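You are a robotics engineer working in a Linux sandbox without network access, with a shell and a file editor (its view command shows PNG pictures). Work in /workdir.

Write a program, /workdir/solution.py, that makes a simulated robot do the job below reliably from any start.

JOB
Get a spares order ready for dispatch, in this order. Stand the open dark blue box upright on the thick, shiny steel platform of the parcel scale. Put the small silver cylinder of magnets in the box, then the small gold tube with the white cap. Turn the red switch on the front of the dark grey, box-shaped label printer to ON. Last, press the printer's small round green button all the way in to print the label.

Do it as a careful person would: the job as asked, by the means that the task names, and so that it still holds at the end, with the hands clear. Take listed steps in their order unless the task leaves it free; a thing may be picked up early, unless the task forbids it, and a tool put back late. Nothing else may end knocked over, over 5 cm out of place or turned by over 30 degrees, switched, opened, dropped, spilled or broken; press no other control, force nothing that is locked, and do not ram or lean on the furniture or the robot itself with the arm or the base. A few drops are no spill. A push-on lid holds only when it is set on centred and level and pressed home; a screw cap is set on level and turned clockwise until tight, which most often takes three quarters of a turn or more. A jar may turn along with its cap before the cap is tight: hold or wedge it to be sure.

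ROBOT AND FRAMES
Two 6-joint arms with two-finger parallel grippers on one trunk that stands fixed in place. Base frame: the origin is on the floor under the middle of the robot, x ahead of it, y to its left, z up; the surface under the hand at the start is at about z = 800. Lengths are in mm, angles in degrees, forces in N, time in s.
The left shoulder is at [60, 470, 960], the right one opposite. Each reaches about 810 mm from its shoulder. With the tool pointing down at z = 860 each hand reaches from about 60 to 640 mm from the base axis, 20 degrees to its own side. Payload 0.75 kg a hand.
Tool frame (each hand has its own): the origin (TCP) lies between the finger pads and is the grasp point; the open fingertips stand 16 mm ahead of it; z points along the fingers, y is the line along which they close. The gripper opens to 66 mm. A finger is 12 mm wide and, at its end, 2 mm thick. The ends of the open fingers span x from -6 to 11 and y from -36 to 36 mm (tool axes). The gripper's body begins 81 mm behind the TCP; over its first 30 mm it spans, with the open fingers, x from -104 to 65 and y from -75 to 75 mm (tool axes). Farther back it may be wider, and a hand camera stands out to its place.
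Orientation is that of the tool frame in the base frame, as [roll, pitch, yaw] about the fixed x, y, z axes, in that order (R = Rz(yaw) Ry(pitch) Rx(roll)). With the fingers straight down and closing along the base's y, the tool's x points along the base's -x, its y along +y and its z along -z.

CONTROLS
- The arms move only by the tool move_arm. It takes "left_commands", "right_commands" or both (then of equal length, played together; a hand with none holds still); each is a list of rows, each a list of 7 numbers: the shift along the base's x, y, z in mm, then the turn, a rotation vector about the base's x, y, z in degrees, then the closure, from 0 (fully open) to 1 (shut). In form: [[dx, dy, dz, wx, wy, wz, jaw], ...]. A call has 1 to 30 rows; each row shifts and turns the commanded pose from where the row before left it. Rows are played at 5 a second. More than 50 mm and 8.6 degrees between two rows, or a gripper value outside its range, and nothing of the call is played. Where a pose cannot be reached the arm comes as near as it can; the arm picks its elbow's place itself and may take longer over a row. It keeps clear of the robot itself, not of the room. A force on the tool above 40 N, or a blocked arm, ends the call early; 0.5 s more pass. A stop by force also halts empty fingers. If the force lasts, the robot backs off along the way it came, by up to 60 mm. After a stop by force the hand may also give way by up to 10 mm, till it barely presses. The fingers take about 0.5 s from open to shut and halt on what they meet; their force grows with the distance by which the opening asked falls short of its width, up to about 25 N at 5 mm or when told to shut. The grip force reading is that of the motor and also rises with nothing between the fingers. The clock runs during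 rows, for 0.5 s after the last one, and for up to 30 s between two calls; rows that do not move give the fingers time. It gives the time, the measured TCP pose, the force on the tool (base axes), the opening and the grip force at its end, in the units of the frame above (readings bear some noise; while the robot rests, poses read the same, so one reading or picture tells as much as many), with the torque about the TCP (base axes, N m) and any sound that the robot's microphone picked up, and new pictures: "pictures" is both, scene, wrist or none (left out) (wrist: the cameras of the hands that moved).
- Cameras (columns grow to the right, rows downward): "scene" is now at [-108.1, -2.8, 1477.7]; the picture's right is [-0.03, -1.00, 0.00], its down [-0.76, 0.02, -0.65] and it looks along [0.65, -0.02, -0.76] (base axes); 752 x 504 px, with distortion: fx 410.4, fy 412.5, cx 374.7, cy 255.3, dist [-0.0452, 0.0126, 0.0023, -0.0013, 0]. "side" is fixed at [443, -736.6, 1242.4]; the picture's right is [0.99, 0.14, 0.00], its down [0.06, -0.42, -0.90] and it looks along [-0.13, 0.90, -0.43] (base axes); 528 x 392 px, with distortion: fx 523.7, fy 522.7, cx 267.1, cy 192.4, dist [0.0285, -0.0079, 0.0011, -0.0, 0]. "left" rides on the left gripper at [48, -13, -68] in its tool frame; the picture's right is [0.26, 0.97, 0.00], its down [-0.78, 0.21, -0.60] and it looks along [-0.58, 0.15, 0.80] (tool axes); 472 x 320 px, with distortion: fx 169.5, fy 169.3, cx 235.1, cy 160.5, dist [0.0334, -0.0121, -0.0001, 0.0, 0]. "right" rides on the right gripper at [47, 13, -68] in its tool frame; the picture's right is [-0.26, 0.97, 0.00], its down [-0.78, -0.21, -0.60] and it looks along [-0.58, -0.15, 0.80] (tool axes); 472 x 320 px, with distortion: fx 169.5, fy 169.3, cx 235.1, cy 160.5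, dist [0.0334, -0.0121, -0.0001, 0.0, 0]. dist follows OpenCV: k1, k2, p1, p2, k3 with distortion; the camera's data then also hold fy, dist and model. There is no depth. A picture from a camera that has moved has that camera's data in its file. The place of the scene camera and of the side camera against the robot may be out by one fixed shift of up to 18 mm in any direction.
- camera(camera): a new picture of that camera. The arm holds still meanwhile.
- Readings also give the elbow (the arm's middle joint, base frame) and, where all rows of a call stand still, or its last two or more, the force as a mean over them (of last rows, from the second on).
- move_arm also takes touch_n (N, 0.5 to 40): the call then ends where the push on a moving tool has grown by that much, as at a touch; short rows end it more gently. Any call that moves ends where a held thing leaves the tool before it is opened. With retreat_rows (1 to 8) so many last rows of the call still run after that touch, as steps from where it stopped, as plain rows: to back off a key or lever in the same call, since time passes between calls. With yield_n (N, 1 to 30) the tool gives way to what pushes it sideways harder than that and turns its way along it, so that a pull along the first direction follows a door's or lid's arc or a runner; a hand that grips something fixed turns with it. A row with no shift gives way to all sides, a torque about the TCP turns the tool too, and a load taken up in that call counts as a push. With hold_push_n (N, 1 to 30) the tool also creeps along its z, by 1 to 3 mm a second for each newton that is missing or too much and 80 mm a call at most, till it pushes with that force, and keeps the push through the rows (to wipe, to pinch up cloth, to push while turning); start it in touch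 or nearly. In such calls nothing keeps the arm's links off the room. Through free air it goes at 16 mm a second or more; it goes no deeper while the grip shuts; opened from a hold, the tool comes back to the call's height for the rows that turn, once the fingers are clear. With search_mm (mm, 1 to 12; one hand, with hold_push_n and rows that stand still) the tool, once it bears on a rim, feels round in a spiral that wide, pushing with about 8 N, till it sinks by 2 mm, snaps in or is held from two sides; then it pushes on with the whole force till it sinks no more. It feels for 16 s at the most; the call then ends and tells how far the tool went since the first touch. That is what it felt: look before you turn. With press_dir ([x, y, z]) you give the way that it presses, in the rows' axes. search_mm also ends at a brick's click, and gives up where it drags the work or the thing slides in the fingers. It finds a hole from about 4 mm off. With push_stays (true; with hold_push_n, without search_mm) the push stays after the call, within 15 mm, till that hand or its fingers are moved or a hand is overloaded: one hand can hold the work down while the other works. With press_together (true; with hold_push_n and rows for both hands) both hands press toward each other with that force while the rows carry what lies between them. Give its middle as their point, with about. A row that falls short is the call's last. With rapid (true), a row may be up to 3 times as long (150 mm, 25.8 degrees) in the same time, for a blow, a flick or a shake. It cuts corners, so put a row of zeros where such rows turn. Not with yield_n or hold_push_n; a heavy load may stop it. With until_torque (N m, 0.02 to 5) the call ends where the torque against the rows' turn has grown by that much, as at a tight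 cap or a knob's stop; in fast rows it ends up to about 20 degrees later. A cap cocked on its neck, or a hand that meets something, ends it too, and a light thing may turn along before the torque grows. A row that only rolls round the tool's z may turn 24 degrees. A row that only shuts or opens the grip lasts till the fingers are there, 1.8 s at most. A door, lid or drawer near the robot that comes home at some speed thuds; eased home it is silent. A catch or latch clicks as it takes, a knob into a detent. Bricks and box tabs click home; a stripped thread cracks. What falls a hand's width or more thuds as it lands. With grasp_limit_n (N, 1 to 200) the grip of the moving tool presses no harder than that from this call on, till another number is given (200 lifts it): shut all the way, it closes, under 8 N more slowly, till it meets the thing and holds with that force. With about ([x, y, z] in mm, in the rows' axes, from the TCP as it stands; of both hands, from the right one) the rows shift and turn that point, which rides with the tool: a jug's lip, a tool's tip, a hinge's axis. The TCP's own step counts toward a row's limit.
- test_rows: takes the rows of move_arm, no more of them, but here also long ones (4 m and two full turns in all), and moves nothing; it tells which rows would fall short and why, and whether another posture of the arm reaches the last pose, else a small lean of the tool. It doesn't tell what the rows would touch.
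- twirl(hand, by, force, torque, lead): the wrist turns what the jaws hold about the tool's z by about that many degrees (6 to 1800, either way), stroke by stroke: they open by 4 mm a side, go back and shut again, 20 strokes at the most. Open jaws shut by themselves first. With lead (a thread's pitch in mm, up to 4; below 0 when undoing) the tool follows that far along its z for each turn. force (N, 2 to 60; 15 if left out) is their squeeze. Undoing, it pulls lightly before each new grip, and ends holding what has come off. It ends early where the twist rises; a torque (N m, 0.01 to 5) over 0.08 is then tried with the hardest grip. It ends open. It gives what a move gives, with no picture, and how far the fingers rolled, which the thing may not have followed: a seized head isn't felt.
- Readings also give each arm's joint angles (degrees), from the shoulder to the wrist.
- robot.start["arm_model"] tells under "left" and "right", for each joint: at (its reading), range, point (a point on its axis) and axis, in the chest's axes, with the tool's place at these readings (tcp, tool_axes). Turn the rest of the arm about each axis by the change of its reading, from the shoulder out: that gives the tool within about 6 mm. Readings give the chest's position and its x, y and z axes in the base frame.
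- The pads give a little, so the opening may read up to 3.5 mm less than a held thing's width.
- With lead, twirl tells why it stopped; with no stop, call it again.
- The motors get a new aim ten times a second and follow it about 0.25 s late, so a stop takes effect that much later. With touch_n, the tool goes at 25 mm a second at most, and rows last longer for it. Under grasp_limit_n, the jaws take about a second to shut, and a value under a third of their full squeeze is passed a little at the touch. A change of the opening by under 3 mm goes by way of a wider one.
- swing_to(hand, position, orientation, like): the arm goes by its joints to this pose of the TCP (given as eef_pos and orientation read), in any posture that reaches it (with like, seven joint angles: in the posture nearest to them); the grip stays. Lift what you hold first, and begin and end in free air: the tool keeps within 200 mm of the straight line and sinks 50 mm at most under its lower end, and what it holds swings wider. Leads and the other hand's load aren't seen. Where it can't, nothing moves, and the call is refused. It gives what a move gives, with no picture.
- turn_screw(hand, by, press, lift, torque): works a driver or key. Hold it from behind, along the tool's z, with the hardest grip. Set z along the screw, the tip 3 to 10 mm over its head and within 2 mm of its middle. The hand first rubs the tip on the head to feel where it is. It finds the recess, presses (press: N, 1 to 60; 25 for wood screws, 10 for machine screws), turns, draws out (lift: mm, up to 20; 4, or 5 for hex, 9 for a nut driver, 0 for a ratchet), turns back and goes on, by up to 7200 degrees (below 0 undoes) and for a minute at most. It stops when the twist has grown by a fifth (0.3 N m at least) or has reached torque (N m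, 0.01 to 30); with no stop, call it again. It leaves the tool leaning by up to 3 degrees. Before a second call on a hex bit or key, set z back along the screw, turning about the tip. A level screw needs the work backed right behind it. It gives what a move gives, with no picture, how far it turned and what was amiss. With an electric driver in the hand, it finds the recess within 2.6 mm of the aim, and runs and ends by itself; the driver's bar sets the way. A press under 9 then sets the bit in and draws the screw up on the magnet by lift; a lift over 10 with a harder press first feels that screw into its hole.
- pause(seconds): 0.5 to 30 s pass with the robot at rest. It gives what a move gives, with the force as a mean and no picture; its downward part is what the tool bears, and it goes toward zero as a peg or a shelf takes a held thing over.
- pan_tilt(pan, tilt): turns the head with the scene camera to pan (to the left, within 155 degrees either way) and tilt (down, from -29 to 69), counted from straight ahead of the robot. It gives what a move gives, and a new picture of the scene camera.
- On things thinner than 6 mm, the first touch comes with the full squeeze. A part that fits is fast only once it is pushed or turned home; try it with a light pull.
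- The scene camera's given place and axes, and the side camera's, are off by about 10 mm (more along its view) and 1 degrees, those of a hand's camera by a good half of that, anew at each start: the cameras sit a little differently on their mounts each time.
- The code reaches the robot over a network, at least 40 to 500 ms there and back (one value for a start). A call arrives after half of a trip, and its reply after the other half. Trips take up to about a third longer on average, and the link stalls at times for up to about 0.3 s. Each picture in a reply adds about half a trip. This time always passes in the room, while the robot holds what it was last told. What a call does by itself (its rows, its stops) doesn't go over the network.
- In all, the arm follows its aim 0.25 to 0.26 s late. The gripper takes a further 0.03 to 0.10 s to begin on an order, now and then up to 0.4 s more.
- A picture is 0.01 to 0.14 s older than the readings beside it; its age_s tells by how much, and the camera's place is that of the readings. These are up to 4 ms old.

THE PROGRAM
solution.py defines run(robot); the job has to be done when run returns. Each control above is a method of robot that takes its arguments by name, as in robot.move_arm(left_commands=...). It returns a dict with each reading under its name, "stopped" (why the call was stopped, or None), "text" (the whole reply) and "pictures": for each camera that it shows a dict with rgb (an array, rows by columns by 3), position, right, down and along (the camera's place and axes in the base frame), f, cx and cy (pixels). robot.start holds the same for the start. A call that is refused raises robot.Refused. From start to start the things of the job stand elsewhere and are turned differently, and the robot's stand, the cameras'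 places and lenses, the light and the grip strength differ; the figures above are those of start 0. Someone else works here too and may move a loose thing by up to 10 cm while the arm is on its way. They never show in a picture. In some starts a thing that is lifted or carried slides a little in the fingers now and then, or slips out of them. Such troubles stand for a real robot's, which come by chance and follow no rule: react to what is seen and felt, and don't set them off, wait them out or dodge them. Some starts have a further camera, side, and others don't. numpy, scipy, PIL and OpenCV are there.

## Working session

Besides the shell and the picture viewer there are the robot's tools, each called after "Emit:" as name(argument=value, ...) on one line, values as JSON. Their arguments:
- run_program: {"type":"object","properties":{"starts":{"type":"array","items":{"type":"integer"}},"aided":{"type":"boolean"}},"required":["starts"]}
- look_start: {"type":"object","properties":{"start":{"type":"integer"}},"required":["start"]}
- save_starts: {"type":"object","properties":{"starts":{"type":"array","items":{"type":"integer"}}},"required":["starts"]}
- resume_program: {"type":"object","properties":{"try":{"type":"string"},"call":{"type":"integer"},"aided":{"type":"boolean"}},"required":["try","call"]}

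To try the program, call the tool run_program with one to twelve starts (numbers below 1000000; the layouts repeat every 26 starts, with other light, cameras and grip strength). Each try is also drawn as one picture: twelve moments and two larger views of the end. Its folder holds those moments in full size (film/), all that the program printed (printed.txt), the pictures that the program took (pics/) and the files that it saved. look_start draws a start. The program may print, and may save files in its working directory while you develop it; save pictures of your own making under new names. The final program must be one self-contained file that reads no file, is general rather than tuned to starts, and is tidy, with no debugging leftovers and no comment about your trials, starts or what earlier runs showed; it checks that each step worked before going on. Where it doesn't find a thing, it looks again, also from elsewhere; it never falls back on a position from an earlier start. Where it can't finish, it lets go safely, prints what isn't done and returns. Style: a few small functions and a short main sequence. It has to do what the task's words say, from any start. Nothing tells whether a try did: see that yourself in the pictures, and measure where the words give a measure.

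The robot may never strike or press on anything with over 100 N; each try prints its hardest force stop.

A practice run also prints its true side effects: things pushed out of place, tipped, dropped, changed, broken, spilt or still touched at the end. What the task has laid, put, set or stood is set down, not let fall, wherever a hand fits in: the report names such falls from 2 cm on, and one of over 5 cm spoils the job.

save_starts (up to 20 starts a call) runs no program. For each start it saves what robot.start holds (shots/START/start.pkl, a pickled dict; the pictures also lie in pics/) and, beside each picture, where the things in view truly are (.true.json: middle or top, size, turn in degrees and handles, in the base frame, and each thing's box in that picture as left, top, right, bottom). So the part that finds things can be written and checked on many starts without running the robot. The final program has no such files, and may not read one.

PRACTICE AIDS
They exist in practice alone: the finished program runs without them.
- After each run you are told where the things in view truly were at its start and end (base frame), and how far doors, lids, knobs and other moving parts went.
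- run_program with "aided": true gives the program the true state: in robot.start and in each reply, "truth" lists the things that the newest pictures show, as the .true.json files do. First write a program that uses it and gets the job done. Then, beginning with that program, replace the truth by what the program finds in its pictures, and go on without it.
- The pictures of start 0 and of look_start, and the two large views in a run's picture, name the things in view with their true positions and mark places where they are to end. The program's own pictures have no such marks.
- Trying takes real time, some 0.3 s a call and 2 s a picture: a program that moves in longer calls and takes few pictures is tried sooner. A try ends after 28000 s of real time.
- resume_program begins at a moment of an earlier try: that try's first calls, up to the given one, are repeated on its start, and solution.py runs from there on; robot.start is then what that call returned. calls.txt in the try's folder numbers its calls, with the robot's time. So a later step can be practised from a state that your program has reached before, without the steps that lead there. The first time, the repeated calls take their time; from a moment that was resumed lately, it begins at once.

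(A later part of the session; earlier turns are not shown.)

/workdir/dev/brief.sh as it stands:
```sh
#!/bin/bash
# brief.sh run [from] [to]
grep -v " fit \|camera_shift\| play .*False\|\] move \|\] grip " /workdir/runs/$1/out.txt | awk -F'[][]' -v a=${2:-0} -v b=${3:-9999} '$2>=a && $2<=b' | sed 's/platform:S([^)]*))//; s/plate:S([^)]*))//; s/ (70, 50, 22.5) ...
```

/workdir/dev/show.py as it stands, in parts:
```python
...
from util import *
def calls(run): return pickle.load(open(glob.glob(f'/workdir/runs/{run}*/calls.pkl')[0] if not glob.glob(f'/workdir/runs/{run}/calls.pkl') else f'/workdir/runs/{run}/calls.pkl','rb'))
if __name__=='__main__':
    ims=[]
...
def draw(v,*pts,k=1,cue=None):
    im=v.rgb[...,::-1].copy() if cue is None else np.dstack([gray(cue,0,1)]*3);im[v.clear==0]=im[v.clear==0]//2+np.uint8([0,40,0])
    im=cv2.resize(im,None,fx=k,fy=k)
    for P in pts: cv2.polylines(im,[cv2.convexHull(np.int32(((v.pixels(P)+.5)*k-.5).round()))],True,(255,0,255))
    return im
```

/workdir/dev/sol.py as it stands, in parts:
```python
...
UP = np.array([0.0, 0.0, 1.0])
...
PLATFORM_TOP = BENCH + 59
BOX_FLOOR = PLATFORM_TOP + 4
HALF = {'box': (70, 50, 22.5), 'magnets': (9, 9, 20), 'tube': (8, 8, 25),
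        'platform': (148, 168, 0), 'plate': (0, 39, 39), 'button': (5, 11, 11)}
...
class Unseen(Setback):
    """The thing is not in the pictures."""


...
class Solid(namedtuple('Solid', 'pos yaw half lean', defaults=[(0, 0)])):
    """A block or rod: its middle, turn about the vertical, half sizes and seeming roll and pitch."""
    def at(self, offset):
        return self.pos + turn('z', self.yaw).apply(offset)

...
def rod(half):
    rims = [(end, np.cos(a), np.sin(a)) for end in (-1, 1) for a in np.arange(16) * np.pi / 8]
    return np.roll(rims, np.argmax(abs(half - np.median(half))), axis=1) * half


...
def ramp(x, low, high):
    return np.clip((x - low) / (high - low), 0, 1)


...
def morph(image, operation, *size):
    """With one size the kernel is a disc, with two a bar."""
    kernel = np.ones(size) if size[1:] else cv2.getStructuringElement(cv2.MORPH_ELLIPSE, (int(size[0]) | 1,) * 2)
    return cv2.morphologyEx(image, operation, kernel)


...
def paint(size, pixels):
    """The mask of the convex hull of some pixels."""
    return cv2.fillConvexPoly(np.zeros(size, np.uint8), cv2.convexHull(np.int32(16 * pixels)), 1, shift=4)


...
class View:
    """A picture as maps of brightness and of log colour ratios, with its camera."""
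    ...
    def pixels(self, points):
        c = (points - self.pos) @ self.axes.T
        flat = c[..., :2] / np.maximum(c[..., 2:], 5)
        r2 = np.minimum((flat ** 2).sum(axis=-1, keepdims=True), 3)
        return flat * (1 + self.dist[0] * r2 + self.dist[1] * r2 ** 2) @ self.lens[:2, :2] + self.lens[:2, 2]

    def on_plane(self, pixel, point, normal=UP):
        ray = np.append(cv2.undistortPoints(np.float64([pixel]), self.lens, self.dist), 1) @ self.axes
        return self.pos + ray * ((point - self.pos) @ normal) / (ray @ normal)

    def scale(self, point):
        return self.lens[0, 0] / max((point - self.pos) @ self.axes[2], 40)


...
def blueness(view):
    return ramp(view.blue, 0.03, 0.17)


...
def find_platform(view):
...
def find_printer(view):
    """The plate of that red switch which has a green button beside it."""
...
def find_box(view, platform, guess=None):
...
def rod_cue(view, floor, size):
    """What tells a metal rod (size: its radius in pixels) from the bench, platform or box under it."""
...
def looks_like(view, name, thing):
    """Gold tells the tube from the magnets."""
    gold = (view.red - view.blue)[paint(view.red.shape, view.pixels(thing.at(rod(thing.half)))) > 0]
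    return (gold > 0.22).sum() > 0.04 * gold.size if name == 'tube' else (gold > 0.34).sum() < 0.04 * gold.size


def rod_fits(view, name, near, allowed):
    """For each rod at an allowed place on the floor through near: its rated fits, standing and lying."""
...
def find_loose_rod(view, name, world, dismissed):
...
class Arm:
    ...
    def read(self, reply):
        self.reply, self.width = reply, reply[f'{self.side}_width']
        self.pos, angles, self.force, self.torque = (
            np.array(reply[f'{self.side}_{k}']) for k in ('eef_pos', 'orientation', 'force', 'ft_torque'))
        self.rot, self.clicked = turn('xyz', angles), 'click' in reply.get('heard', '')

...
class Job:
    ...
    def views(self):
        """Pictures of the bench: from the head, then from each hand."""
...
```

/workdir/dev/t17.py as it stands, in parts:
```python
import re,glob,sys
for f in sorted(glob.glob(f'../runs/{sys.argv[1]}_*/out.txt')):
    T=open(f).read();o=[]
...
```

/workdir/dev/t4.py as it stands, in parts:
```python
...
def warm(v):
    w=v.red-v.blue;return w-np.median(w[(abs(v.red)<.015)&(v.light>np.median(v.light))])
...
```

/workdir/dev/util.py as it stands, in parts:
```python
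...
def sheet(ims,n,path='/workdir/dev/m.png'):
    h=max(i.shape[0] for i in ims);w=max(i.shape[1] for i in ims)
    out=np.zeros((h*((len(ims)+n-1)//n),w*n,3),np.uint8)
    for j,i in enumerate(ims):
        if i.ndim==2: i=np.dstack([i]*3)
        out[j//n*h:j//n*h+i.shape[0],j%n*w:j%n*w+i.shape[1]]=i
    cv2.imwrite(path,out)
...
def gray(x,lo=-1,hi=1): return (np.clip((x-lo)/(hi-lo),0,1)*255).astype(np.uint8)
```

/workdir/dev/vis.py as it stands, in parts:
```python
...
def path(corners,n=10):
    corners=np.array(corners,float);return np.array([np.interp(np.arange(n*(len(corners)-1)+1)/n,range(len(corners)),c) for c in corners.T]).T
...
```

```bash
cd /workdir/dev; ls ../runs/019_start44; ./brief.sh 019_start44 | head -120
```

```text
calls.pkl
calls.txt
film
film.png
out.txt
pics
printed.txt
solution.py
[7] survey box -> { box:S([ 319.5 -128.1 821.9] -13) tube:S([270.4 27.4 825. ] 0 (8, 8, 25))} 
[7] best_grasp left box 35 -> G([-69. 0. 8.] 270 32) 
[7] best_grasp left box -> G([ 0. 49. 8.] 0 32) 
[9] find_again box -> S([ 359.4 -157.8 825.4] -15) 
[9] best_grasp left box -> G([-69. 10. 8.] 270 32) 
[11] find_again box -> S([ 351.3 -153.1 825.9] -14) 
[11] best_grasp left box -> G([-69. 0. 8.] 270 32) 
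[17] find_again box -> S([ 351.1 -153.8 826.3] -14) 
[29] scale_spot left S([541.1 228. 859. ] -0 (148, 168, 0)) G([-69. 0. 8.] 270 32) -> S([514.2 234.6 881.5] -270) 
[51] survey box -> { box:S([470.3 241.5 880.8] -82) tube:S([270.4 27.7 825. ] 0 (8, 8, 25))} 
[52] survey box -> { box:S([470.2 241.5 880.9] -82) tube:S([270.4 27.7 825. ] 0 (8, 8, 25))} 
[54] find_again box -> S([516.2 236. 878.9] -89) 
[54] seen_in_box magnets S([516.2 236. 878.9] -89) -> False 
[57] survey box magnets -> { box:S([470.2 241.6 880.9] 98) magnets:S([ 401.2 -235.3 820. ] 0 (9, 9, 20)) tube:S([270.4 27.5 825. ] 0 (8, 8, 25))} 
[57] best_grasp left magnets 35 -> None 
[57] best_grasp right magnets 20 -> G([0. 0. 7.] 30 0) 
[57] best_grasp right magnets -> G([0. 0. 7.] 30 0) 
[59] find_again magnets -> S([ 439.8 -244.8 820. ] 0 (9, 9, 20)) 
[59] best_grasp right magnets -> G([0. 0. 7.] 30 0) 
[61] find_again magnets -> S([ 440.5 -247.3 820. ] 0 (9, 9, 20)) 
[61] best_grasp right magnets -> G([0. 0. 7.] 30 0) 
[66] find_again magnets -> S([ 440.5 -249.2 820. ] 0 (9, 9, 20)) 
[74] best_grasp left magnets 35 -> None 
[74] best_grasp left magnets 35 -> None 
[74] best_grasp left magnets 35 -> None 
[74] best_grasp left magnets 35 -> G([0. 0. 7.] 300 16) 
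[74] relay_spot left right magnets G([0. 0. 7.] 30 0) -> S([377.5 0. 820. ] -30 (9, 9, 20)) 
[103] survey box magnets -> { box:S([470.4 241.5 880.8] -82) magnets:S([346.4 4.3 820. ] 0 (9, 9, 20)) tube:S([270.1 27.5 825. ] 0 (8, 8, 25))} 
[103] best_grasp left magnets -> G([0. 0. 7.] 315 0) 
[105] find_again magnets -> S([308.5 11.5 820. ] 0 (9, 9, 20)) 
[105] best_grasp left magnets -> G([0. 0. 7.] 300 0) 
[108] find_again RAISED lost sight of the magnets
[113] survey box -> { box:S([477.8 246.5 880.8] -84) magnets:S([349.6 7. 820. ] 0 (9, 9, 20)) tube:S([275.1 30.5 825. ] 0 (8, 8, 25))} 
[113] best_grasp left magnets 35 -> G([0. 0. 7.] 315 8) 
[113] best_grasp left magnets -> G([0. 0. 7.] 315 0) 
[115] find_again magnets -> S([308.4 11.6 820. ] 0 (9, 9, 20)) 
[115] best_grasp left magnets -> G([0. 0. 7.] 315 0) 
[118] find_again RAISED lost sight of the magnets
[123] survey box -> { box:S([464.4 235.7 880.9] -81) tube:S([267.1 23.6 825. ] 0 (8, 8, 25))} 
[126] find_again box -> S([516.8 236.4 879.4] -89) 
[126] seen_in_box magnets S([516.8 236.4 879.4] -89) -> False 
[144] survey RAISED could not find the magnets
[145] survey box -> { box:S([470.2 241.3 880.9] -82) magnets:S([346.2 3.9 820. ] 0 (9, 9, 20)) tube:S([270.7 27.7 825. ] 0 (8, 8, 25))} 
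[145] best_grasp left magnets 35 -> G([0. 0. 7.] 315 8) 
[145] best_grasp left magnets -> G([0. 0. 7.] 315 0) 
[147] find_again magnets -> S([308.8 11.6 820. ] 0 (9, 9, 20)) 
[147] best_grasp left magnets -> G([0. 0. 7.] 315 0) 
[150] find_again RAISED lost sight of the magnets
[155] survey box -> { box:S([477.5 246.6 880.9] -84) tube:S([274.9 30.5 825. ] 0 (8, 8, 25))} 
[157] find_again box -> S([515.3 236.2 878.7] -90) 
[157] seen_in_box magnets S([515.3 236.2 878.7] -90) -> False 
[166] survey box magnets -> { box:S([477.7 246.7 880.9] 96) tube:S([274.9 30.5 825. ] 0 (8, 8, 25)) magnets:S([381.1 232. 868. ] -26 (20, 9, 9))} 
[166] best_grasp left magnets 35 -> G([0. 0. 8.] 0 0) 
[166] best_grasp left magnets -> G([0. 0. 8.] 0 0) 
[168] find_again magnets -> S([395.2 232.7 868. ] -91 (20, 9, 9)) 
[168] best_grasp left magnets -> G([0. 0. 8.] 0 0) 
[170] find_again magnets -> S([401.7 248.6 868. ] -98 (20, 9, 9)) 
[170] best_grasp left magnets -> G([0. 0. 8.] 0 0) 
[173] find_again RAISED lost sight of the magnets
[179] survey box -> { box:S([464.2 235.8 880.9] -81) tube:S([267.4 23.7 825. ] 0 (8, 8, 25))} 
[181] find_again box -> S([516.4 236.6 879.4] -90) 
[181] seen_in_box magnets S([516.4 236.6 879.4] -90) -> False 
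[199] survey RAISED could not find the magnets
[200] survey box -> { box:S([470.3 241.3 880.9] -82) magnets:S([345.6 3.5 820. ] 0 (9, 9, 20)) tube:S([270.8 27.8 825. ] 0 (8, 8, 25))} 
[200] best_grasp left magnets 35 -> G([0. 0. 7.] 315 8) 
[200] best_grasp left magnets -> G([0. 0. 7.] 315 0) 
[202] find_again magnets -> S([308.8 11.6 820. ] 0 (9, 9, 20)) 
[202] best_grasp left magnets -> G([0. 0. 7.] 315 0) 
[205] find_again RAISED lost sight of the magnets
```

```bash
cd /workdir/dev; cat util.py; cat ed.py; cat > mkds.py <<'E'
from show import *
import sol,re,os
from sol import *
from multiprocessing import Pool
num=lambda s:np.array([float(x) for x in s.replace(',',' ').split()])
def one(d):
    run=os.path.basename(d);out=[]
    if not os.path.exists(d+'/calls.pkl'):return out
    T=open(d+'/out.txt').read();V=views(run)
    for m in re.finditer(r'\[(\d+)\] find_again  (magnets|tube)  -> S\(\[([^]]*)\] (-?\d+) \(([^)]*)\)',T):
        n=int(m[1]);v=V[n];r=v.r;p=r['pictures'][v.cam]
        out.append(dict(run=run,n=n,name=m[2],thing=(num(m[3]),float(m[4]),tuple(int(x) for x in num(m[5]))),pic=p,pos=v.pos,clear=np.uint8(v.clear),cam=v.cam))
    return out
D=sum(Pool(2).map(one,sorted(glob.glob('../runs/01[2389]_*'))),[])
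pickle.dump(D,open('rods_wrist.pkl','wb'));print(len(D))
E
time python mkds.py
```

```text
import numpy as np,cv2,pickle,json,glob
from scipy.spatial.transform import Rotation as Rot
np.set_printoptions(precision=1,suppress=True,linewidth=200)
def proj(p,X):
    X=np.atleast_2d(X).astype(float)
    R=np.array([p['right'],p['down'],p['along']]);c=(X-p['position'])@R.T
    z=np.maximum(c[:,2],1e-3)
    x,y=c[:,0]/z,c[:,1]/z;k1,k2,p1,p2,k3=p['dist'];r=np.minimum(x*x+y*y,4);s=1+k1*r+k2*r*r
    return np.c_[p['f']*(x*s+2*p1*x*y+p2*(r+2*x*x))+p['cx'],p['fy']*(y*s+p1*(r+2*y*y)+2*p2*x*y)+p['cy']]
def wire(t):
    n=t['name'];out=[]
    a=np.linspace(0,2*np.pi,24)
    if n in('box base',):
        c=np.array(t['centre']);R=Rot.from_euler('z',t['yaw'],degrees=True).as_matrix()
        for z in t['foot_top_z']:
            out.append(np.array([[70,50,0],[70,-50,0],[-70,-50,0],[-70,50,0],[70,50,0]])@R.T+[c[0],c[1],z])
    if n in('magnet stack','eyelet refill tube'):
        c=t['centre'];r=t['size'][0]/2
        for z in t['foot_top_z']: out.append(np.c_[c[0]+r*np.cos(a),c[1]+r*np.sin(a),z+0*a])
    if n=='parcel scale platform':
        out.append(np.array([[140,160,0],[140,-160,0],[-140,-160,0],[-140,160,0],[140,160,0]])+t['top'])
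    if n in('label printer power switch','label printer print button'):
        c=t['handles'][0];out.append(np.c_[c[0]+0*a,c[1]+10*np.cos(a),c[2]+10*np.sin(a)])
    return out
def overlay(p,truth,k=1):
    im=cv2.resize(p['rgb'][...,::-1].copy(),None,fx=k,fy=k,interpolation=cv2.INTER_CUBIC)
    for t in truth:
        for w in wire(t):
            if ((w-p['position'])@p['along']).min()<5: continue
            cv2.polylines(im,[np.round(((proj(p,w)+.5)*k-.5)*16).astype(np.int32)],False,(0,0,255),1,cv2.LINE_AA,4)
    return im
def sheet(ims,n,path='/workdir/dev/m.png'):
    h=max(i.shape[0] for i in ims);w=max(i.shape[1] for i in ims)
    out=np.zeros((h*((len(ims)+n-1)//n),w*n,3),np.uint8)
    for j,i in enumerate(ims):
        if i.ndim==2: i=np.dstack([i]*3)
        out[j//n*h:j//n*h+i.shape[0],j%n*w:j%n*w+i.shape[1]]=i
    cv2.imwrite(path,out)
def label(im,s):
    cv2.putText(im,str(s),(4,14),0,.45,(0,0,0),3);cv2.putText(im,str(s),(4,14),0,.45,(0,255,255),1);return im
def pose(r,h): return np.array(r[h+'_eef_pos']),Rot.from_euler('xyz',r[h+'_orientation'],degrees=True).as_matrix()
def logs(pat='../runs/00[68]_*'):
    for d in sorted(glob.glob(pat)):
        try: yield d.split('/')[-1],pickle.load(open(d+'/log.pkl','rb'))
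        except FileNotFoundError: pass
def gray(x,lo=-1,hi=1): return (np.clip((x-lo)/(hi-lo),0,1)*255).astype(np.uint8)
import re
class Ed:
    def __init__(s,f='/workdir/dev/sol.py'): s.f=f;s.s=open(f).read()
    def sub(s,a,b):
        assert s.s.count(a)==1,(s.s.count(a),a);s.s=s.s.replace(a,b)
    def fn(s,name,new):
        m=re.search(r'^( *)def '+name+r'\(.*\n(?:\1 .*\n|\n(?=\n*\1 ))*',s.s,re.M);assert m,name
        s.s=s.s[:m.start()]+new.lstrip('\n')+(s.s[m.end():] if new else s.s[m.end():].lstrip('\n'))
    def save(s):
        open(s.f,'w').write(s.s);compile(s.s,'x','exec');open('/workdir/solution.py','w').write(s.s+open('/workdir/dev/harness.py').read())
243
real	0m20.815s
user	0m34.769s
sys	0m1.138s
```

```bash
cd /workdir/dev; cat > t20.py <<'E'
from show import *
from sol import *
D=pickle.load(open('rods_wrist.pkl','rb'))
def mk(d):
    v=View(d['pic']);v.pos=d['pos'];v.clear=np.float32(d['clear']);v.rgb=d['pic']['rgb'];return v,Solid(*d['thing'])
def crop(v,t,S=72):
    c=v.pixels(t.pos);h=38*v.scale(t.pos)
    M=np.array([[S/2/h,0,S/2-c[0]*S/2/h],[0,S/2/h,S/2-c[1]*S/2/h]])
    return cv2.warpAffine(v.rgb[...,::-1].copy(),M,(S,S),flags=cv2.INTER_CUBIC)
if __name__=='__main__':
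    ims=[]
    for name in 'magnets','tube':
        for i,d in enumerate(D):
            if d['name']==name:
                im=crop(*mk(d));cv2.putText(im,str(i),(1,9),0,.3,(0,0,255),1);ims.append(im)
    sheet(ims,20)
E
python t20.py
```

```text
(no output)
```

View /workdir/dev/m.png

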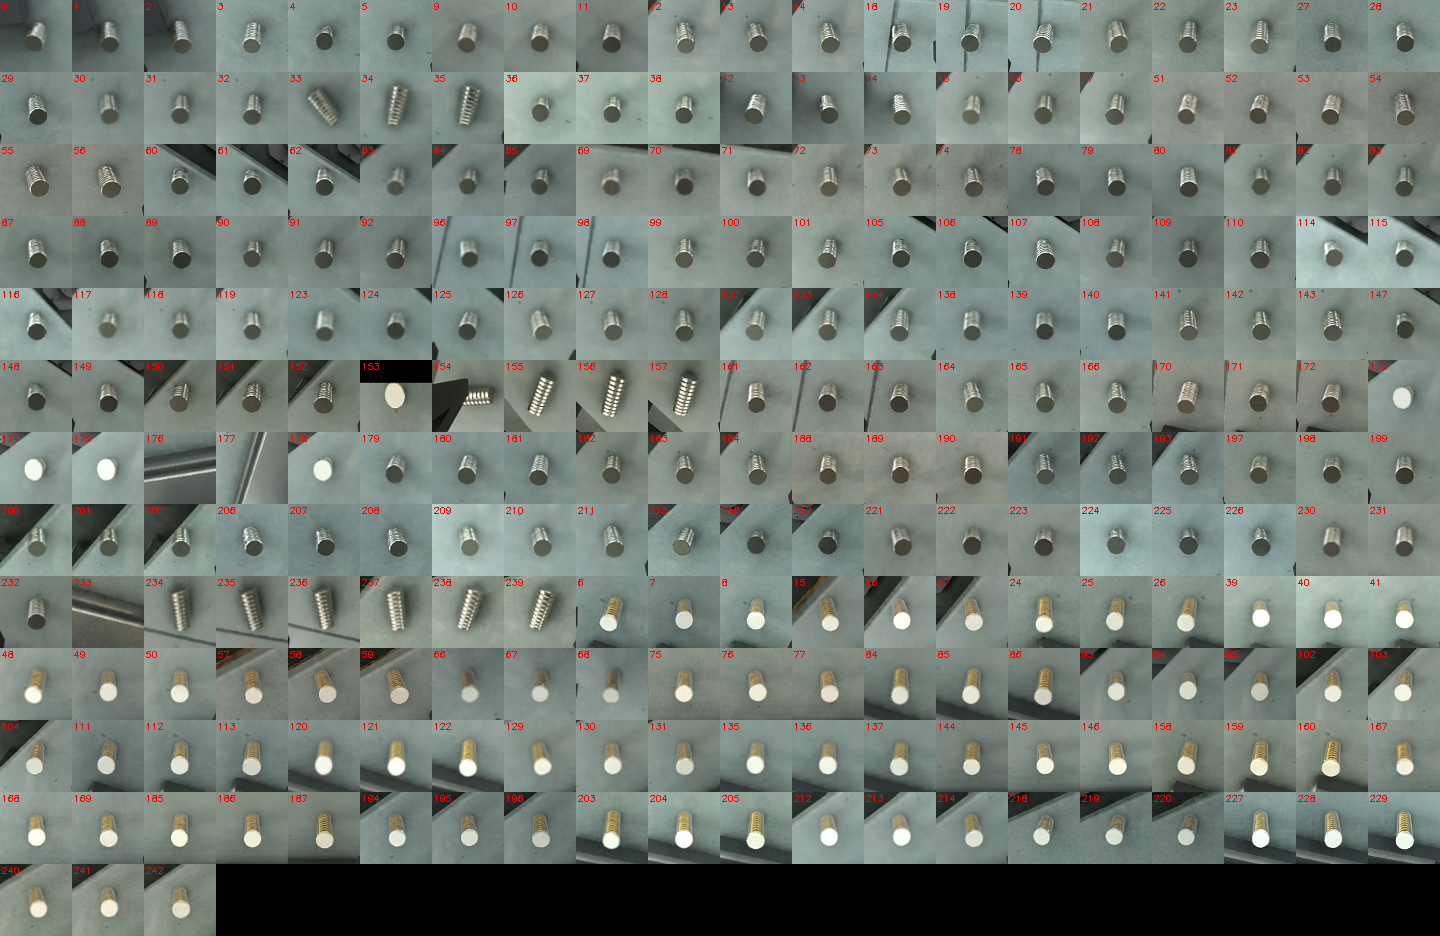

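```bash
cd /workdir/dev; ls ../shots | wc -l; ls ../shots/0 ../shots/0/pics; python - <<'E'
import json
print(json.load(open('/workdir/shots/0/pics/000_scene.true.json')))
E
cat > t21.py <<'E'
from show import *
from sol import *
import os,re
from t20 import crop
ims=[]
for s in range(40):
    st=pickle.load(open(f'../shots/{s}/start.pkl','rb'));p=st['pictures']['scene'];v=View(p);v.rgb=p['rgb']
    T=json.load(open(f'../shots/{s}/pics/000_scene.true.json'));T=T if isinstance(T,list) else T['things']
    for t in T:
        if t['name']=='magnet stack':
            b=t['box'] if 'box' in t else [x for k,x in t.items() if 'box' in k][0];c=[(b[0]+b[2])/2,(b[1]+b[3])/2]
            th=Solid(v.on_plane(c,820*UP),0,HALF['magnets']);ims.append(crop(v,th))
            rgb=v.rgb;v.rgb=np.dstack([gray(rod_cue(v,800,9*v.scale(th.pos)),0,1)]*3);ims.append(crop(v,th))
sheet(ims,20)
E
python t21.py
```

```text
40
../shots/0:
pics
start.pkl

../shots/0/pics:
000_left.json
000_left.png
000_left.true.json
000_right.json
000_right.png
000_right.true.json
000_scene.json
000_scene.png
000_scene.true.json
000_side.json
000_side.png
000_side.true.json
{'time_s': 0.0, 'things': [{'name': 'box base', 'centre': [410.0, -60.0, 822.0], 'size': [140.0, 100.0, 45.0], 'yaw': 131.0, 'tilt': 0, 'foot_top_z': [800.0, 845.0], 'box': [357, 237, 442, 317]}, {'name': 'parcel scale platform', 'top': [550.0, 250.0, 859.0], 'size': [320.0, 280.0], 'yaw': -90.0}, {'name': 'magnet stack', 'centre': [332.0, -179.0, 820.0], 'size': [18.0, 18.0, 40.0], 'yaw': 172.0, 'tilt': 0, 'foot_top_z': [800.0, 840.0], 'box': [458, 298, 471, 316]}, {'name': 'eyelet refill tube', 'centre': [362.0, 86.0, 825.0], 'size': [16.0, 16.0, 50.0], 'yaw': -142.0, 'tilt': 0, 'foot_top_z': [800.0, 850.0], 'box': [321, 284, 331, 306]}, {'name':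 'label printer power switch', 'centre': [587.0, -168.0, 875.0], 'handles': [[579.0, -168.0, 875.0]], 'moves': 'turns', 'axis': [1.0, 0.0, 0.0], 'pivot': [600.0, -168.0, 875.0], 'now': 0.0, 'shut_open': [0.0, 90.0], 'box': [437, 187, 452, 205]}, {'name': 'label printer print button', 'centre': [590.0, -290.0, 860.0], 'handles': [[583.0, -290.0, 860.0]], 'moves': 'slides', 'axis': [1.0, 0.0, 0.0], 'now': -0.0, 'shut_open': [0.0, 5.0], 'box': [492, 194, 501, 205]}, {'name': 'parcel scale pan', 'centre': [550.0, 250.0, 854.0], 'moves': 'slides', 'axis': [0.0, 0.0, -1.0], 'now': 1.2, 'shut_open': [-2.0, 10.0], 'box': [154, 172, 334, 275]}, {'name': 'parcel scale', 'centre': [578.0, 250.0, 1000.0], 'size': [340.0, 375.0, 400.0], 'yaw': -90.0, 'tilt': 0, 'foot_top_z': [800.0, 1200.0], 'box': [153, 7, 337, 292]}, {'name': 'parcel scale tare button', 'centre': [705.0, 150.0, 1159.0], 'handles': [[698.0, 150.0, 1159.0]], 'moves': 'slides', 'axis': [1.0, 0.0, 0.0], 'now': -0.0, 'shut_open': [0.0, 5.0], 'box': [279, 34, 292, 49]}]}
```

View /workdir/dev/m.png

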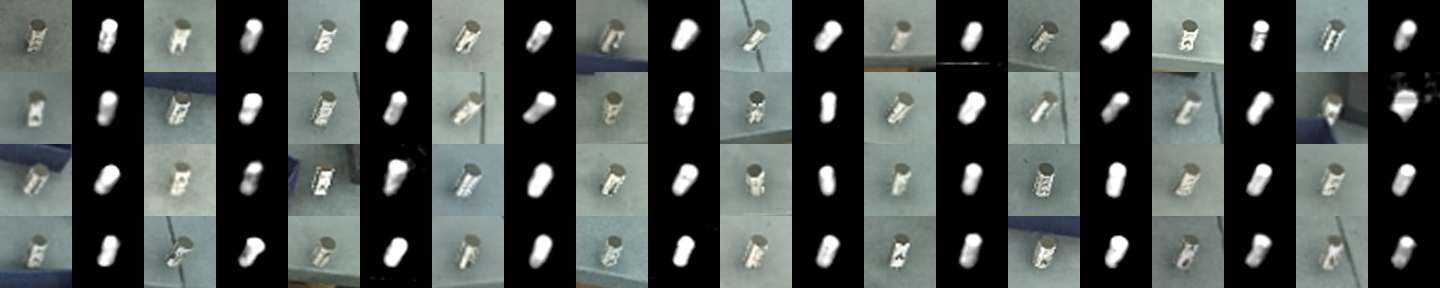

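```bash
cd /workdir/dev; ./brief.sh 019_start64 | grep -v best_grasp | cut -c1-150| head -50; cat > t22.py <<'E'
from show import *
from sol import *
ims=[]
for run,ns in (('019_start44',(7,103)),('019_start64',None)):
    L=calls(run)
    if ns is None: ns=[n for n,f,k,r in L if f=='pan_tilt'];print(ns);ns=[ns[0],ns[5]]
    for n in ns:
        p=L[n][3]['pictures']['scene'];v=View(p);v.rgb=p['rgb']
        cue=rod_cue(v,800,4.6)
        ims+= [draw(v)[150:400,150:620],np.dstack([gray(v.warm,-.1,.2)]*3)[150:400,150:620],draw(v,cue=cue)[150:400,150:620]]
sheet(ims,3)
E
python t22.py
```

```text
[7] survey box -> { box:S([455.9 -59. 821.8] -11) magnets:S([ 440.3 -238.7 820. ] 0 (9, 9, 20)) tube:S([333.2 96.9 825. ] 0 (8, 8, 25))} 
[9] find_again box -> S([471.9 -55.6 820.7] -12) 
[11] find_again box -> S([474.9 -56.9 820. ] -12) 
[15] find_again box -> S([476.9 -58.1 819.6] -13) 
[26] scale_spot left S([595.3 244.7 859. ] -0 (148, 168, 0)) G([-14. 49. 8.] 0 32) -> S([556.8 289.8 881.5] -90) 
[52] survey box -> { box:S([531. 271.4 881.1] 99) magnets:S([ 440.2 -238.7 820. ] 0 (9, 9, 20)) tube:S([333.2 96.9 825. ] 0 (8, 8, 25))} 
[53] survey box -> { box:S([531.1 271.4 880.9] 99) magnets:S([ 440.5 -238.7 820. ] 0 (9, 9, 20)) tube:S([333.1 96.9 825. ] 0 (8, 8, 25))} 
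[55] find_again magnets -> S([ 450.9 -248.9 820. ] 0 (9, 9, 20)) 
[57] find_again magnets -> S([ 453.4 -247.7 820. ] 0 (9, 9, 20)) 
[60] find_again magnets -> S([ 454.8 -248.7 820. ] 0 (9, 9, 20)) 
[67] relay_spot left right magnets G([0. 0. 7.] 30 0) -> S([336.2 -20. 820. ] -30 (9, 9, 20)) 
[69] play RAISED stopped in row 2 (right hand): the held thing left the tool; the commanded pose is now the measured one
[75] survey box -> { box:S([527.7 269. 880.8] -82) tube:S([330.1 95.2 825. ] 0 (8, 8, 25))} 
[77] find_again box -> S([560. 290.9 877.4] -89) 
[77] seen_in_box magnets S([560. 290.9 877.4] -89) -> False 
[86] survey box magnets -> { box:S([527.8 269. 880.8] -82) tube:S([330.1 95.1 825. ] 0 (8, 8, 25)) magnets:S([427.3 97.8 868. ] -16 (20, 9, 9))} 
[88] find_again RAISED lost sight of the magnets
[94] survey box -> { box:S([526.2 273.2 880.9] -80) tube:S([331.4 99.7 825. ] 0 (8, 8, 25))} 
[96] find_again box -> S([560.1 290.7 877.7] -89) 
[96] seen_in_box magnets S([560.1 290.7 877.7] -89) -> False 
[109] survey box magnets -> { box:S([526.3 273.1 880.9] -80) tube:S([331.3 99.4 825. ] 0 (8, 8, 25)) magnets:S([438.3 262.9 879. ] 0 (9, 9, 20))} 
[111] find_again magnets -> S([444.7 285.4 868. ] 88 (20, 9, 9)) 
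[114] survey box -> { box:S([530.9 271.5 880.9] 99) tube:S([333.4 96.8 825. ] 0 (8, 8, 25))} 
[116] find_again box -> S([559.3 290.5 877.4] 90) 
[116] seen_in_box magnets S([559.3 290.5 877.4] 90) -> False 
[133] survey box magnets -> { box:S([531.3 271.5 880.8] -81) tube:S([333.8 97. 825. ] 0 (8, 8, 25)) magnets:S([ 442.1 -265.2 809. ] 112 (20, 9, 9))} 
[135] find_again magnets -> S([ 455.7 -273.3 809. ] 109 (20, 9, 9)) 
[137] find_again magnets -> S([ 457.9 -271.7 809. ] 113 (20, 9, 9)) 
[140] find_again magnets -> S([ 459.8 -273.8 809. ] 111 (20, 9, 9)) 
[147] relay_spot left right magnets G([0. 0. 8.] 180 0) -> S([362.5 -40. 809. ] 141 (20, 9, 9)) 
[170] survey box magnets -> { box:S([531.1 271.6 880.9] -81) magnets:S([340.1 -34.3 820. ] 0 (9, 9, 20)) tube:S([333.6 97. 825. ] 0 (8, 8, 25))} 
[172] find_again magnets -> S([361.2 -32.3 809. ] -31 (20, 9, 9)) 
[174] find_again magnets -> S([362.8 -32.3 809. ] -31 (20, 9, 9)) 
[177] find_again magnets -> S([362.7 -32.4 809. ] -30 (20, 9, 9)) 
[190] find_again box -> S([558.8 287.1 880.4] -89) 
[214] find_again box -> S([548.4 291.5 879.2] -91) 
[214] seen_in_box magnets S([548.4 291.5 879.2] -91) -> True 
[217] survey box -> { box:S([521.7 271.7 881. ] 99) tube:S([333.4 97. 825. ] 0 (8, 8, 25))} 
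[219] find_again tube -> S([350.8 108.5 825. ] 0 (8, 8, 25)) 
[221] find_again tube -> S([350.7 108.1 825. ] 0 (8, 8, 25)) 
[224] find_again tube -> S([350.9 107.8 825. ] 0 (8, 8, 25)) 
[238] find_again box -> S([550.4 289.1 880.6] 91) 
[257] find_again box -> S([548.8 291.4 879.1] 90) 
[257] seen_in_box tube S([548.8 291.4 879.1] 90) -> True 
[260] survey -> { box:S([521.8 271.6 880.8] 99)} 
[262] swing right [ 469.7 -214.9 975. ] R[-180. 60. -178.7] [35, 0, 0, 110, 60, -40, -40] -> None 
[265] find_plate S([ 618.5 -161.5 875. ] 1 (0, 39, 39)) -> S([ 642.7 -181.3 863.9] 1 (0, 39, 39)) 
[265] pointer_angle S([ 642.7 -181.3 863.9] 1 (0, 39, 39)) -> -46.31 
[268] find_plate S([ 642.7 -181.3 863.9] 1 (0, 39, 39)) -> S([ 654.6 -188.4 862. ] 2 (0, 39, 39)) 
[268] pointer_angle S([ 654.6 -188.4 862. ] 2 (0, 39, 39)) -> -44.35 
[7, 52, 53, 75, 80, 81, 82, 94, 99, 100, 101, 114, 119, 120, 121, 170, 217, 260]
```

View /workdir/dev/m.png

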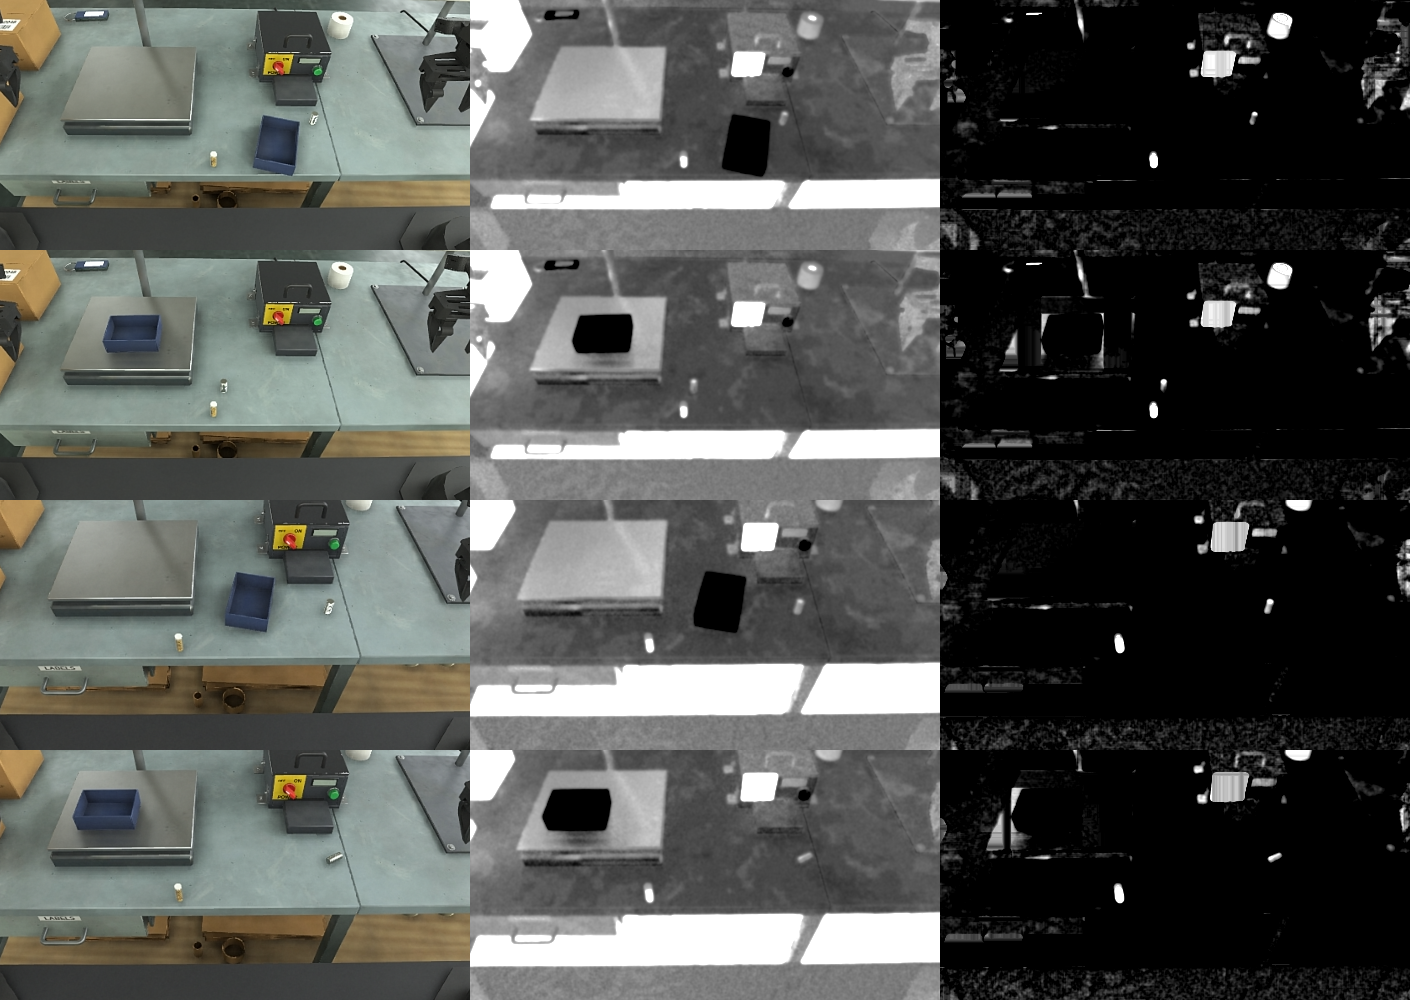

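```bash
cd /workdir/dev; cat > mkds2.py <<'E'
from show import *
import sol,re,os
from sol import *
from multiprocessing import Pool
def world(v):
    w={'platform':find_platform(v),'plate':find_printer(v)}
    if None in w.values(): return None
    b=find_box(v,w['platform'])
    if b: w['box']=b
    return {k:tuple(x) for k,x in w.items()}
def one(d):
    out=[]
    if isinstance(d,int):
        p=pickle.load(open(f'../shots/{d}/start.pkl','rb'))['pictures']['scene'];w=world(View(p))
        return [dict(run=f's{d}',n=0,pic=p,world=w)] if w else []
    run=os.path.basename(d)
    if not os.path.exists(d+'/calls.pkl'):return out
    last=None
    for n,f,k,r in calls(run)[1:]:
        if f!='pan_tilt':continue
        p=r['pictures']['scene']
        if last and last[0]==n-1 and last[1]==k: continue
        last=(n,k);w=world(View(p))
        if w: out.append(dict(run=run,n=n,pic=p,world=w))
        else: print('no world',run,n,k)
    return out[:14]
D=sum(Pool(2).map(one,sorted(glob.glob('../runs/01[2389]_*'))+list(range(40))),[])
pickle.dump(D,open('scenes.pkl','wb'));print(len(D))
E
time python mkds2.py
cat > t23.py <<'E'
from show import *
from sol import *
import sol
D=pickle.load(open('scenes.pkl','rb'))
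d=[d for d in D if d['run']=='019_start64' and d['n']==81][0]
v=View(d['pic']);w={k:Solid(*x) for k,x in d['world'].items()}
rf=sol.rod_fits
def f(*a):
    r=rf(*a)
    for x in r: print([(round(o,2),t.pos,round(t.yaw),looks_like(v,'magnets',t)) for o,t in x])
    return r
sol.rod_fits=f
print(find_loose_rod(v,'magnets',w,[]),w)
E
python t23.py
```

```text
240
[(np.float64(0.79), array([336. ,  97.5, 820. ]), 0, np.False_), (np.float64(0.73), array([345.5,  99.6, 809. ]), 12, np.False_), (np.float64(0.73), array([345.5,  99.6, 809. ]), 12, np.False_)]
[(np.float64(0.33), array([ 437. , -251.7,  820. ]), 0, np.True_), (np.float64(0.34), array([ 448.5, -259.3,  809. ]), -49, np.True_), (np.float64(0.34), array([ 448.4, -259.2,  809. ]), 130, np.True_)]
[(np.float64(0.15), array([544.6, 368.6, 879. ]), 0, np.True_), (np.float64(0.16), array([556.3, 375.3, 868. ]), 4, np.True_), (np.float64(0.16), array([556.1, 375.2, 868. ]), 3, np.True_)]
None {'platform': Solid(pos=array([574.6, 243.2, 859. ]), yaw=np.float64(-0.4069412724142741), half=(148, 168, 0), lean=(np.float64(-0.0032488227287916344), np.float64(0.34472560117673307))), 'plate': Solid(pos=array([ 616.8, -161.8,  875. ]), yaw=np.float64(1.9054031339265691), half=(0, 39, 39), lean=(0, 0)), 'box': Solid(pos=array([531.6, 271.6, 880.7]), yaw=np.float64(98.90333433913568), half=(70, 50, 22.5), lean=(np.float64(5.320964273269542), np.float64(-3.44405606499108)))}
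real	0m30.157s
user	0m57.438s
sys	0m1.718s
```

```bash
cd /workdir/dev; cat > t24.py <<'E'
from show import *
from sol import *
import sol,sys
from t20 import crop
from multiprocessing import Pool
D=pickle.load(open('scenes.pkl','rb'))
old=sol.rod_cue
def cueB(view,floor,size):
    if floor>830: return old(view,floor,size)
    span = 4 * int(2.2 * size) + 3
    spot=lambda im:np.minimum(*(morph(im * view.clear, cv2.MORPH_TOPHAT, *bar) for bar in ((1, span), (span, 1))))
    return np.maximum(ramp(spot(np.clip(view.warm,-.01,.15)),.015,.065),ramp(spot(np.log(np.maximum(view.light,np.percentile(view.light,70)))),.12,.3))
if sys.argv[1]=='B': sol.rod_cue=cueB
def one(i):
    d=D[i];v=View(d['pic']);v.rgb=d['pic']['rgb'];w={k:Solid(*x) for k,x in d['world'].items()};rec=[]
    def fr(view,name,near,allowed):
        for f in rod_fits(view,name,near,allowed):
            o,t=max(f,key=lambda x:x[0])
            if o>.25: rec.append((o,i,tuple(t),crop(v,t,56)))
    sol.find_rod=fr;find_loose_rod(v,'magnets',w,[]);return rec
R=sorted(sum(Pool(2).map(one,range(len(D))),[]),key=lambda r:r[0]);pickle.dump(R,open(f'cand{sys.argv[1]}.pkl','wb'))
print(len(R),np.histogram([r[0] for r in R],np.arange(.25,1,.05))[0])
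ims=[]
for o,i,t,im in R[:150]: cv2.putText(im,f'{o*100:.0f}{"P" if t[0][2]>850 else ""} {i}',(1,9),0,.3,(0,0,255),1);ims.append(im)
sheet(ims,25,f'm{sys.argv[1]}.png')
E
time python t24.py A; python t24.py B; python -c "
import cv2,numpy as np
cv2.imwrite('m.png',np.vstack([cv2.imread('mA.png'),np.zeros((10,1400,3),np.uint8),cv2.imread('mB.png')]))"
```

```text
534 [ 34  37  33  17  22  34  52  37  42  77 126  23   0   0]
635 [ 38  25  31  33  33  21  34  44  76 107 145  48   0   0]
real	1m13.861s
user	2m7.855s
sys	0m0.417s
```

View /workdir/dev/m.png

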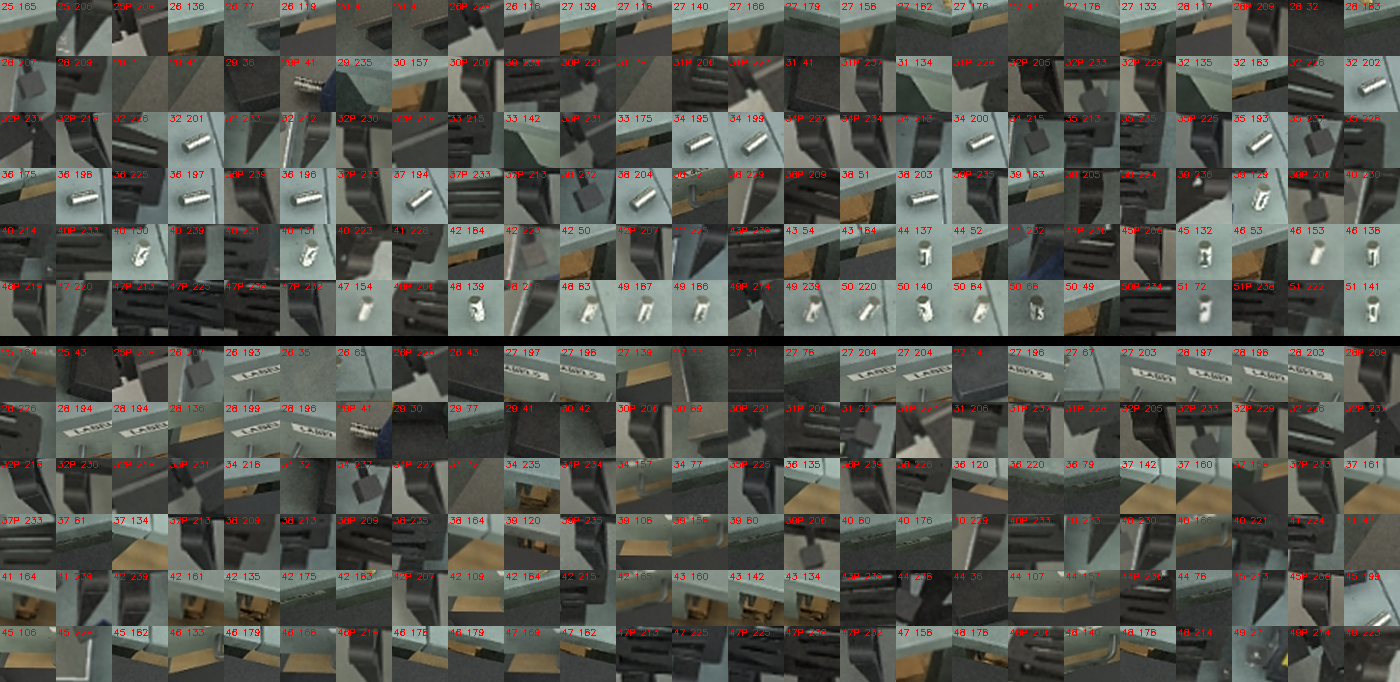

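```bash
cd /workdir/dev; cat > t25.py <<'E'
from show import *
from sol import *
import sol,sys
from t20 import crop,mk,D as W
D=pickle.load(open('scenes.pkl','rb'));R=pickle.load(open('candB.pkl','rb'))
def feats(view,thing):
    pts=thing.at(rod(thing.half))
    body,top,near=(paint(view.red.shape,view.pixels(p))>0 for p in (pts,thing.at(rod(thing.half)[16:]*(.6,.6,1)),thing.at(rod(np.add(thing.half,14)))))
    ref=np.percentile(view.light[near&~body],75)
    g=(view.red-view.blue)[body]
    return np.percentile(view.light[body],95)/ref,np.median(view.light[top])/ref,np.percentile(g,96),np.percentile(view.warm[body],96)
V={}
S=[]
for o,i,t,im in R:
    if o<.38: continue
    v=V.get(i) or V.setdefault(i,View(D[i]['pic']));S.append((feats(v,Solid(*t)),o,im,t))
Wf=[]
for d in W:
    v,t=mk(d);Wf.append((feats(v,t),0,crop(v,t,56),t))
pickle.dump((S,[(a,b,c,tuple(t)) for a,b,c,t in Wf]),open('feats.pkl','wb'))
ims=[]
for L,n in (S,200),(Wf,50):
  for f,o,im,t in sorted(L,key=lambda x:x[0][0])[:n]:
    im=im.copy();cv2.putText(im,f'{f[0]*100:.0f} {o*100:.0f}',(1,9),0,.33,(0,0,255),1);ims.append(im)
sheet(ims,25)
E
python t25.py
```

```text
(no output)
```

View /workdir/dev/m.png

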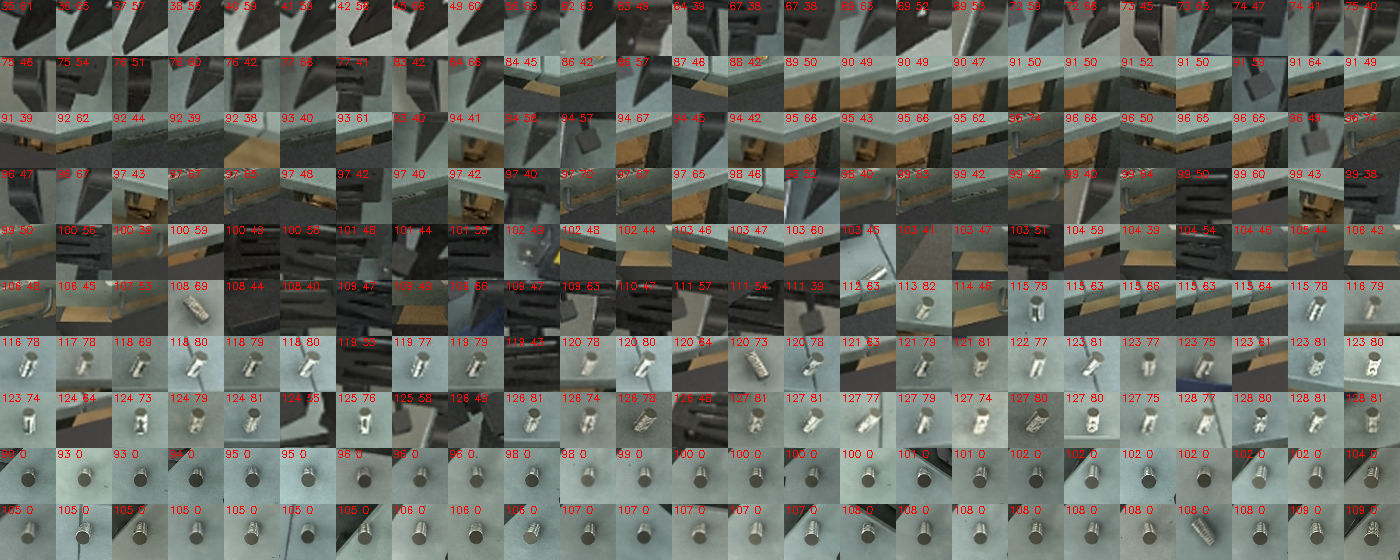

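```bash
cd /workdir/dev; python - <<'E'
s=open('t24.py').read()
s=s.replace("if sys.argv[1]=='B': sol.rod_cue=cueB","""
def specks(image, span):
    y, x = np.mgrid[-span:span + 1, -span:span + 1]
    bars = [(abs(x * np.sin(a) - y * np.cos(a)) <= 0.5) & (np.hypot(x, y) <= span) for a in np.arange(12) * np.pi / 12]
    return np.min([cv2.morphologyEx(image, cv2.MORPH_TOPHAT, np.uint8(bar)) for bar in bars], axis=0)
def cueC(view, floor, size):
    span = int(4.4 * size) + 1
    if floor < PLATFORM_TOP - 20:
        cue = np.maximum(ramp(view.warm, 0.02, 0.07), ramp(morph(np.log(view.light), cv2.MORPH_TOPHAT, 3 * size), 0.15, 0.3)*(view.warm>0.0) if sys.argv[1]=='D' else ramp(view.light,245,258))
    elif floor < BOX_FLOOR - 2:
        beside_box = view.clear * (morph(blueness(view), cv2.MORPH_CLOSE, 2*span+1, 2*span+1) < 0.5)
        glints = ramp(morph(np.log(view.light), cv2.MORPH_TOPHAT, 3 * size), 0.12, 0.3)
        metal = np.maximum(glints, ramp(view.warm, 0.22, 0.35)) * beside_box
        cue = morph(morph(metal, cv2.MORPH_CLOSE, size), cv2.MORPH_OPEN, size)
    else:
        cue = morph(ramp(view.blue, 0.14, 0.04), cv2.MORPH_TOPHAT, 2*span+1, 2*span+1)
    return specks(np.float32(cue * view.clear), span)
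def cueE(view,floor,size):
    if floor>830: return cueC(view,floor,size)
    span = int(4.4 * size) + 1
    return np.maximum(ramp(specks(np.clip(view.warm,0,.15)*view.clear,span),.012,.06),ramp(specks(np.log(np.maximum(view.light,np.percentile(view.light,70))),span),.12,.3))
sol.rod_cue={'A':old,'B':cueB,'C':cueC,'D':cueC,'E':cueE}[sys.argv[1]]""").replace("range(len(D))","range(len(D)-35)").replace("R[:150]","R[:100]")
open('t24.py','w').write(s)
E
time python t24.py C; python t24.py D;python t24.py E; python -c "
import cv2,numpy as np
cv2.imwrite('m.png',np.vstack([np.vstack([cv2.imread(f'm{k}.png'),np.zeros((10,1400,3),np.uint8)]) for k in 'CDE']))"
```

```text
313 [ 11   1   0   1   5   8   4  13  37  94 109  30   0   0]
314 [ 12   1   0   1   0  10   8  12  28  89 119  34   0   0]
313 [  2   0   0   0   0   4  10   4  39  90 115  49   0   0]
real	0m42.371s
user	1m17.834s
sys	0m1.461s
```

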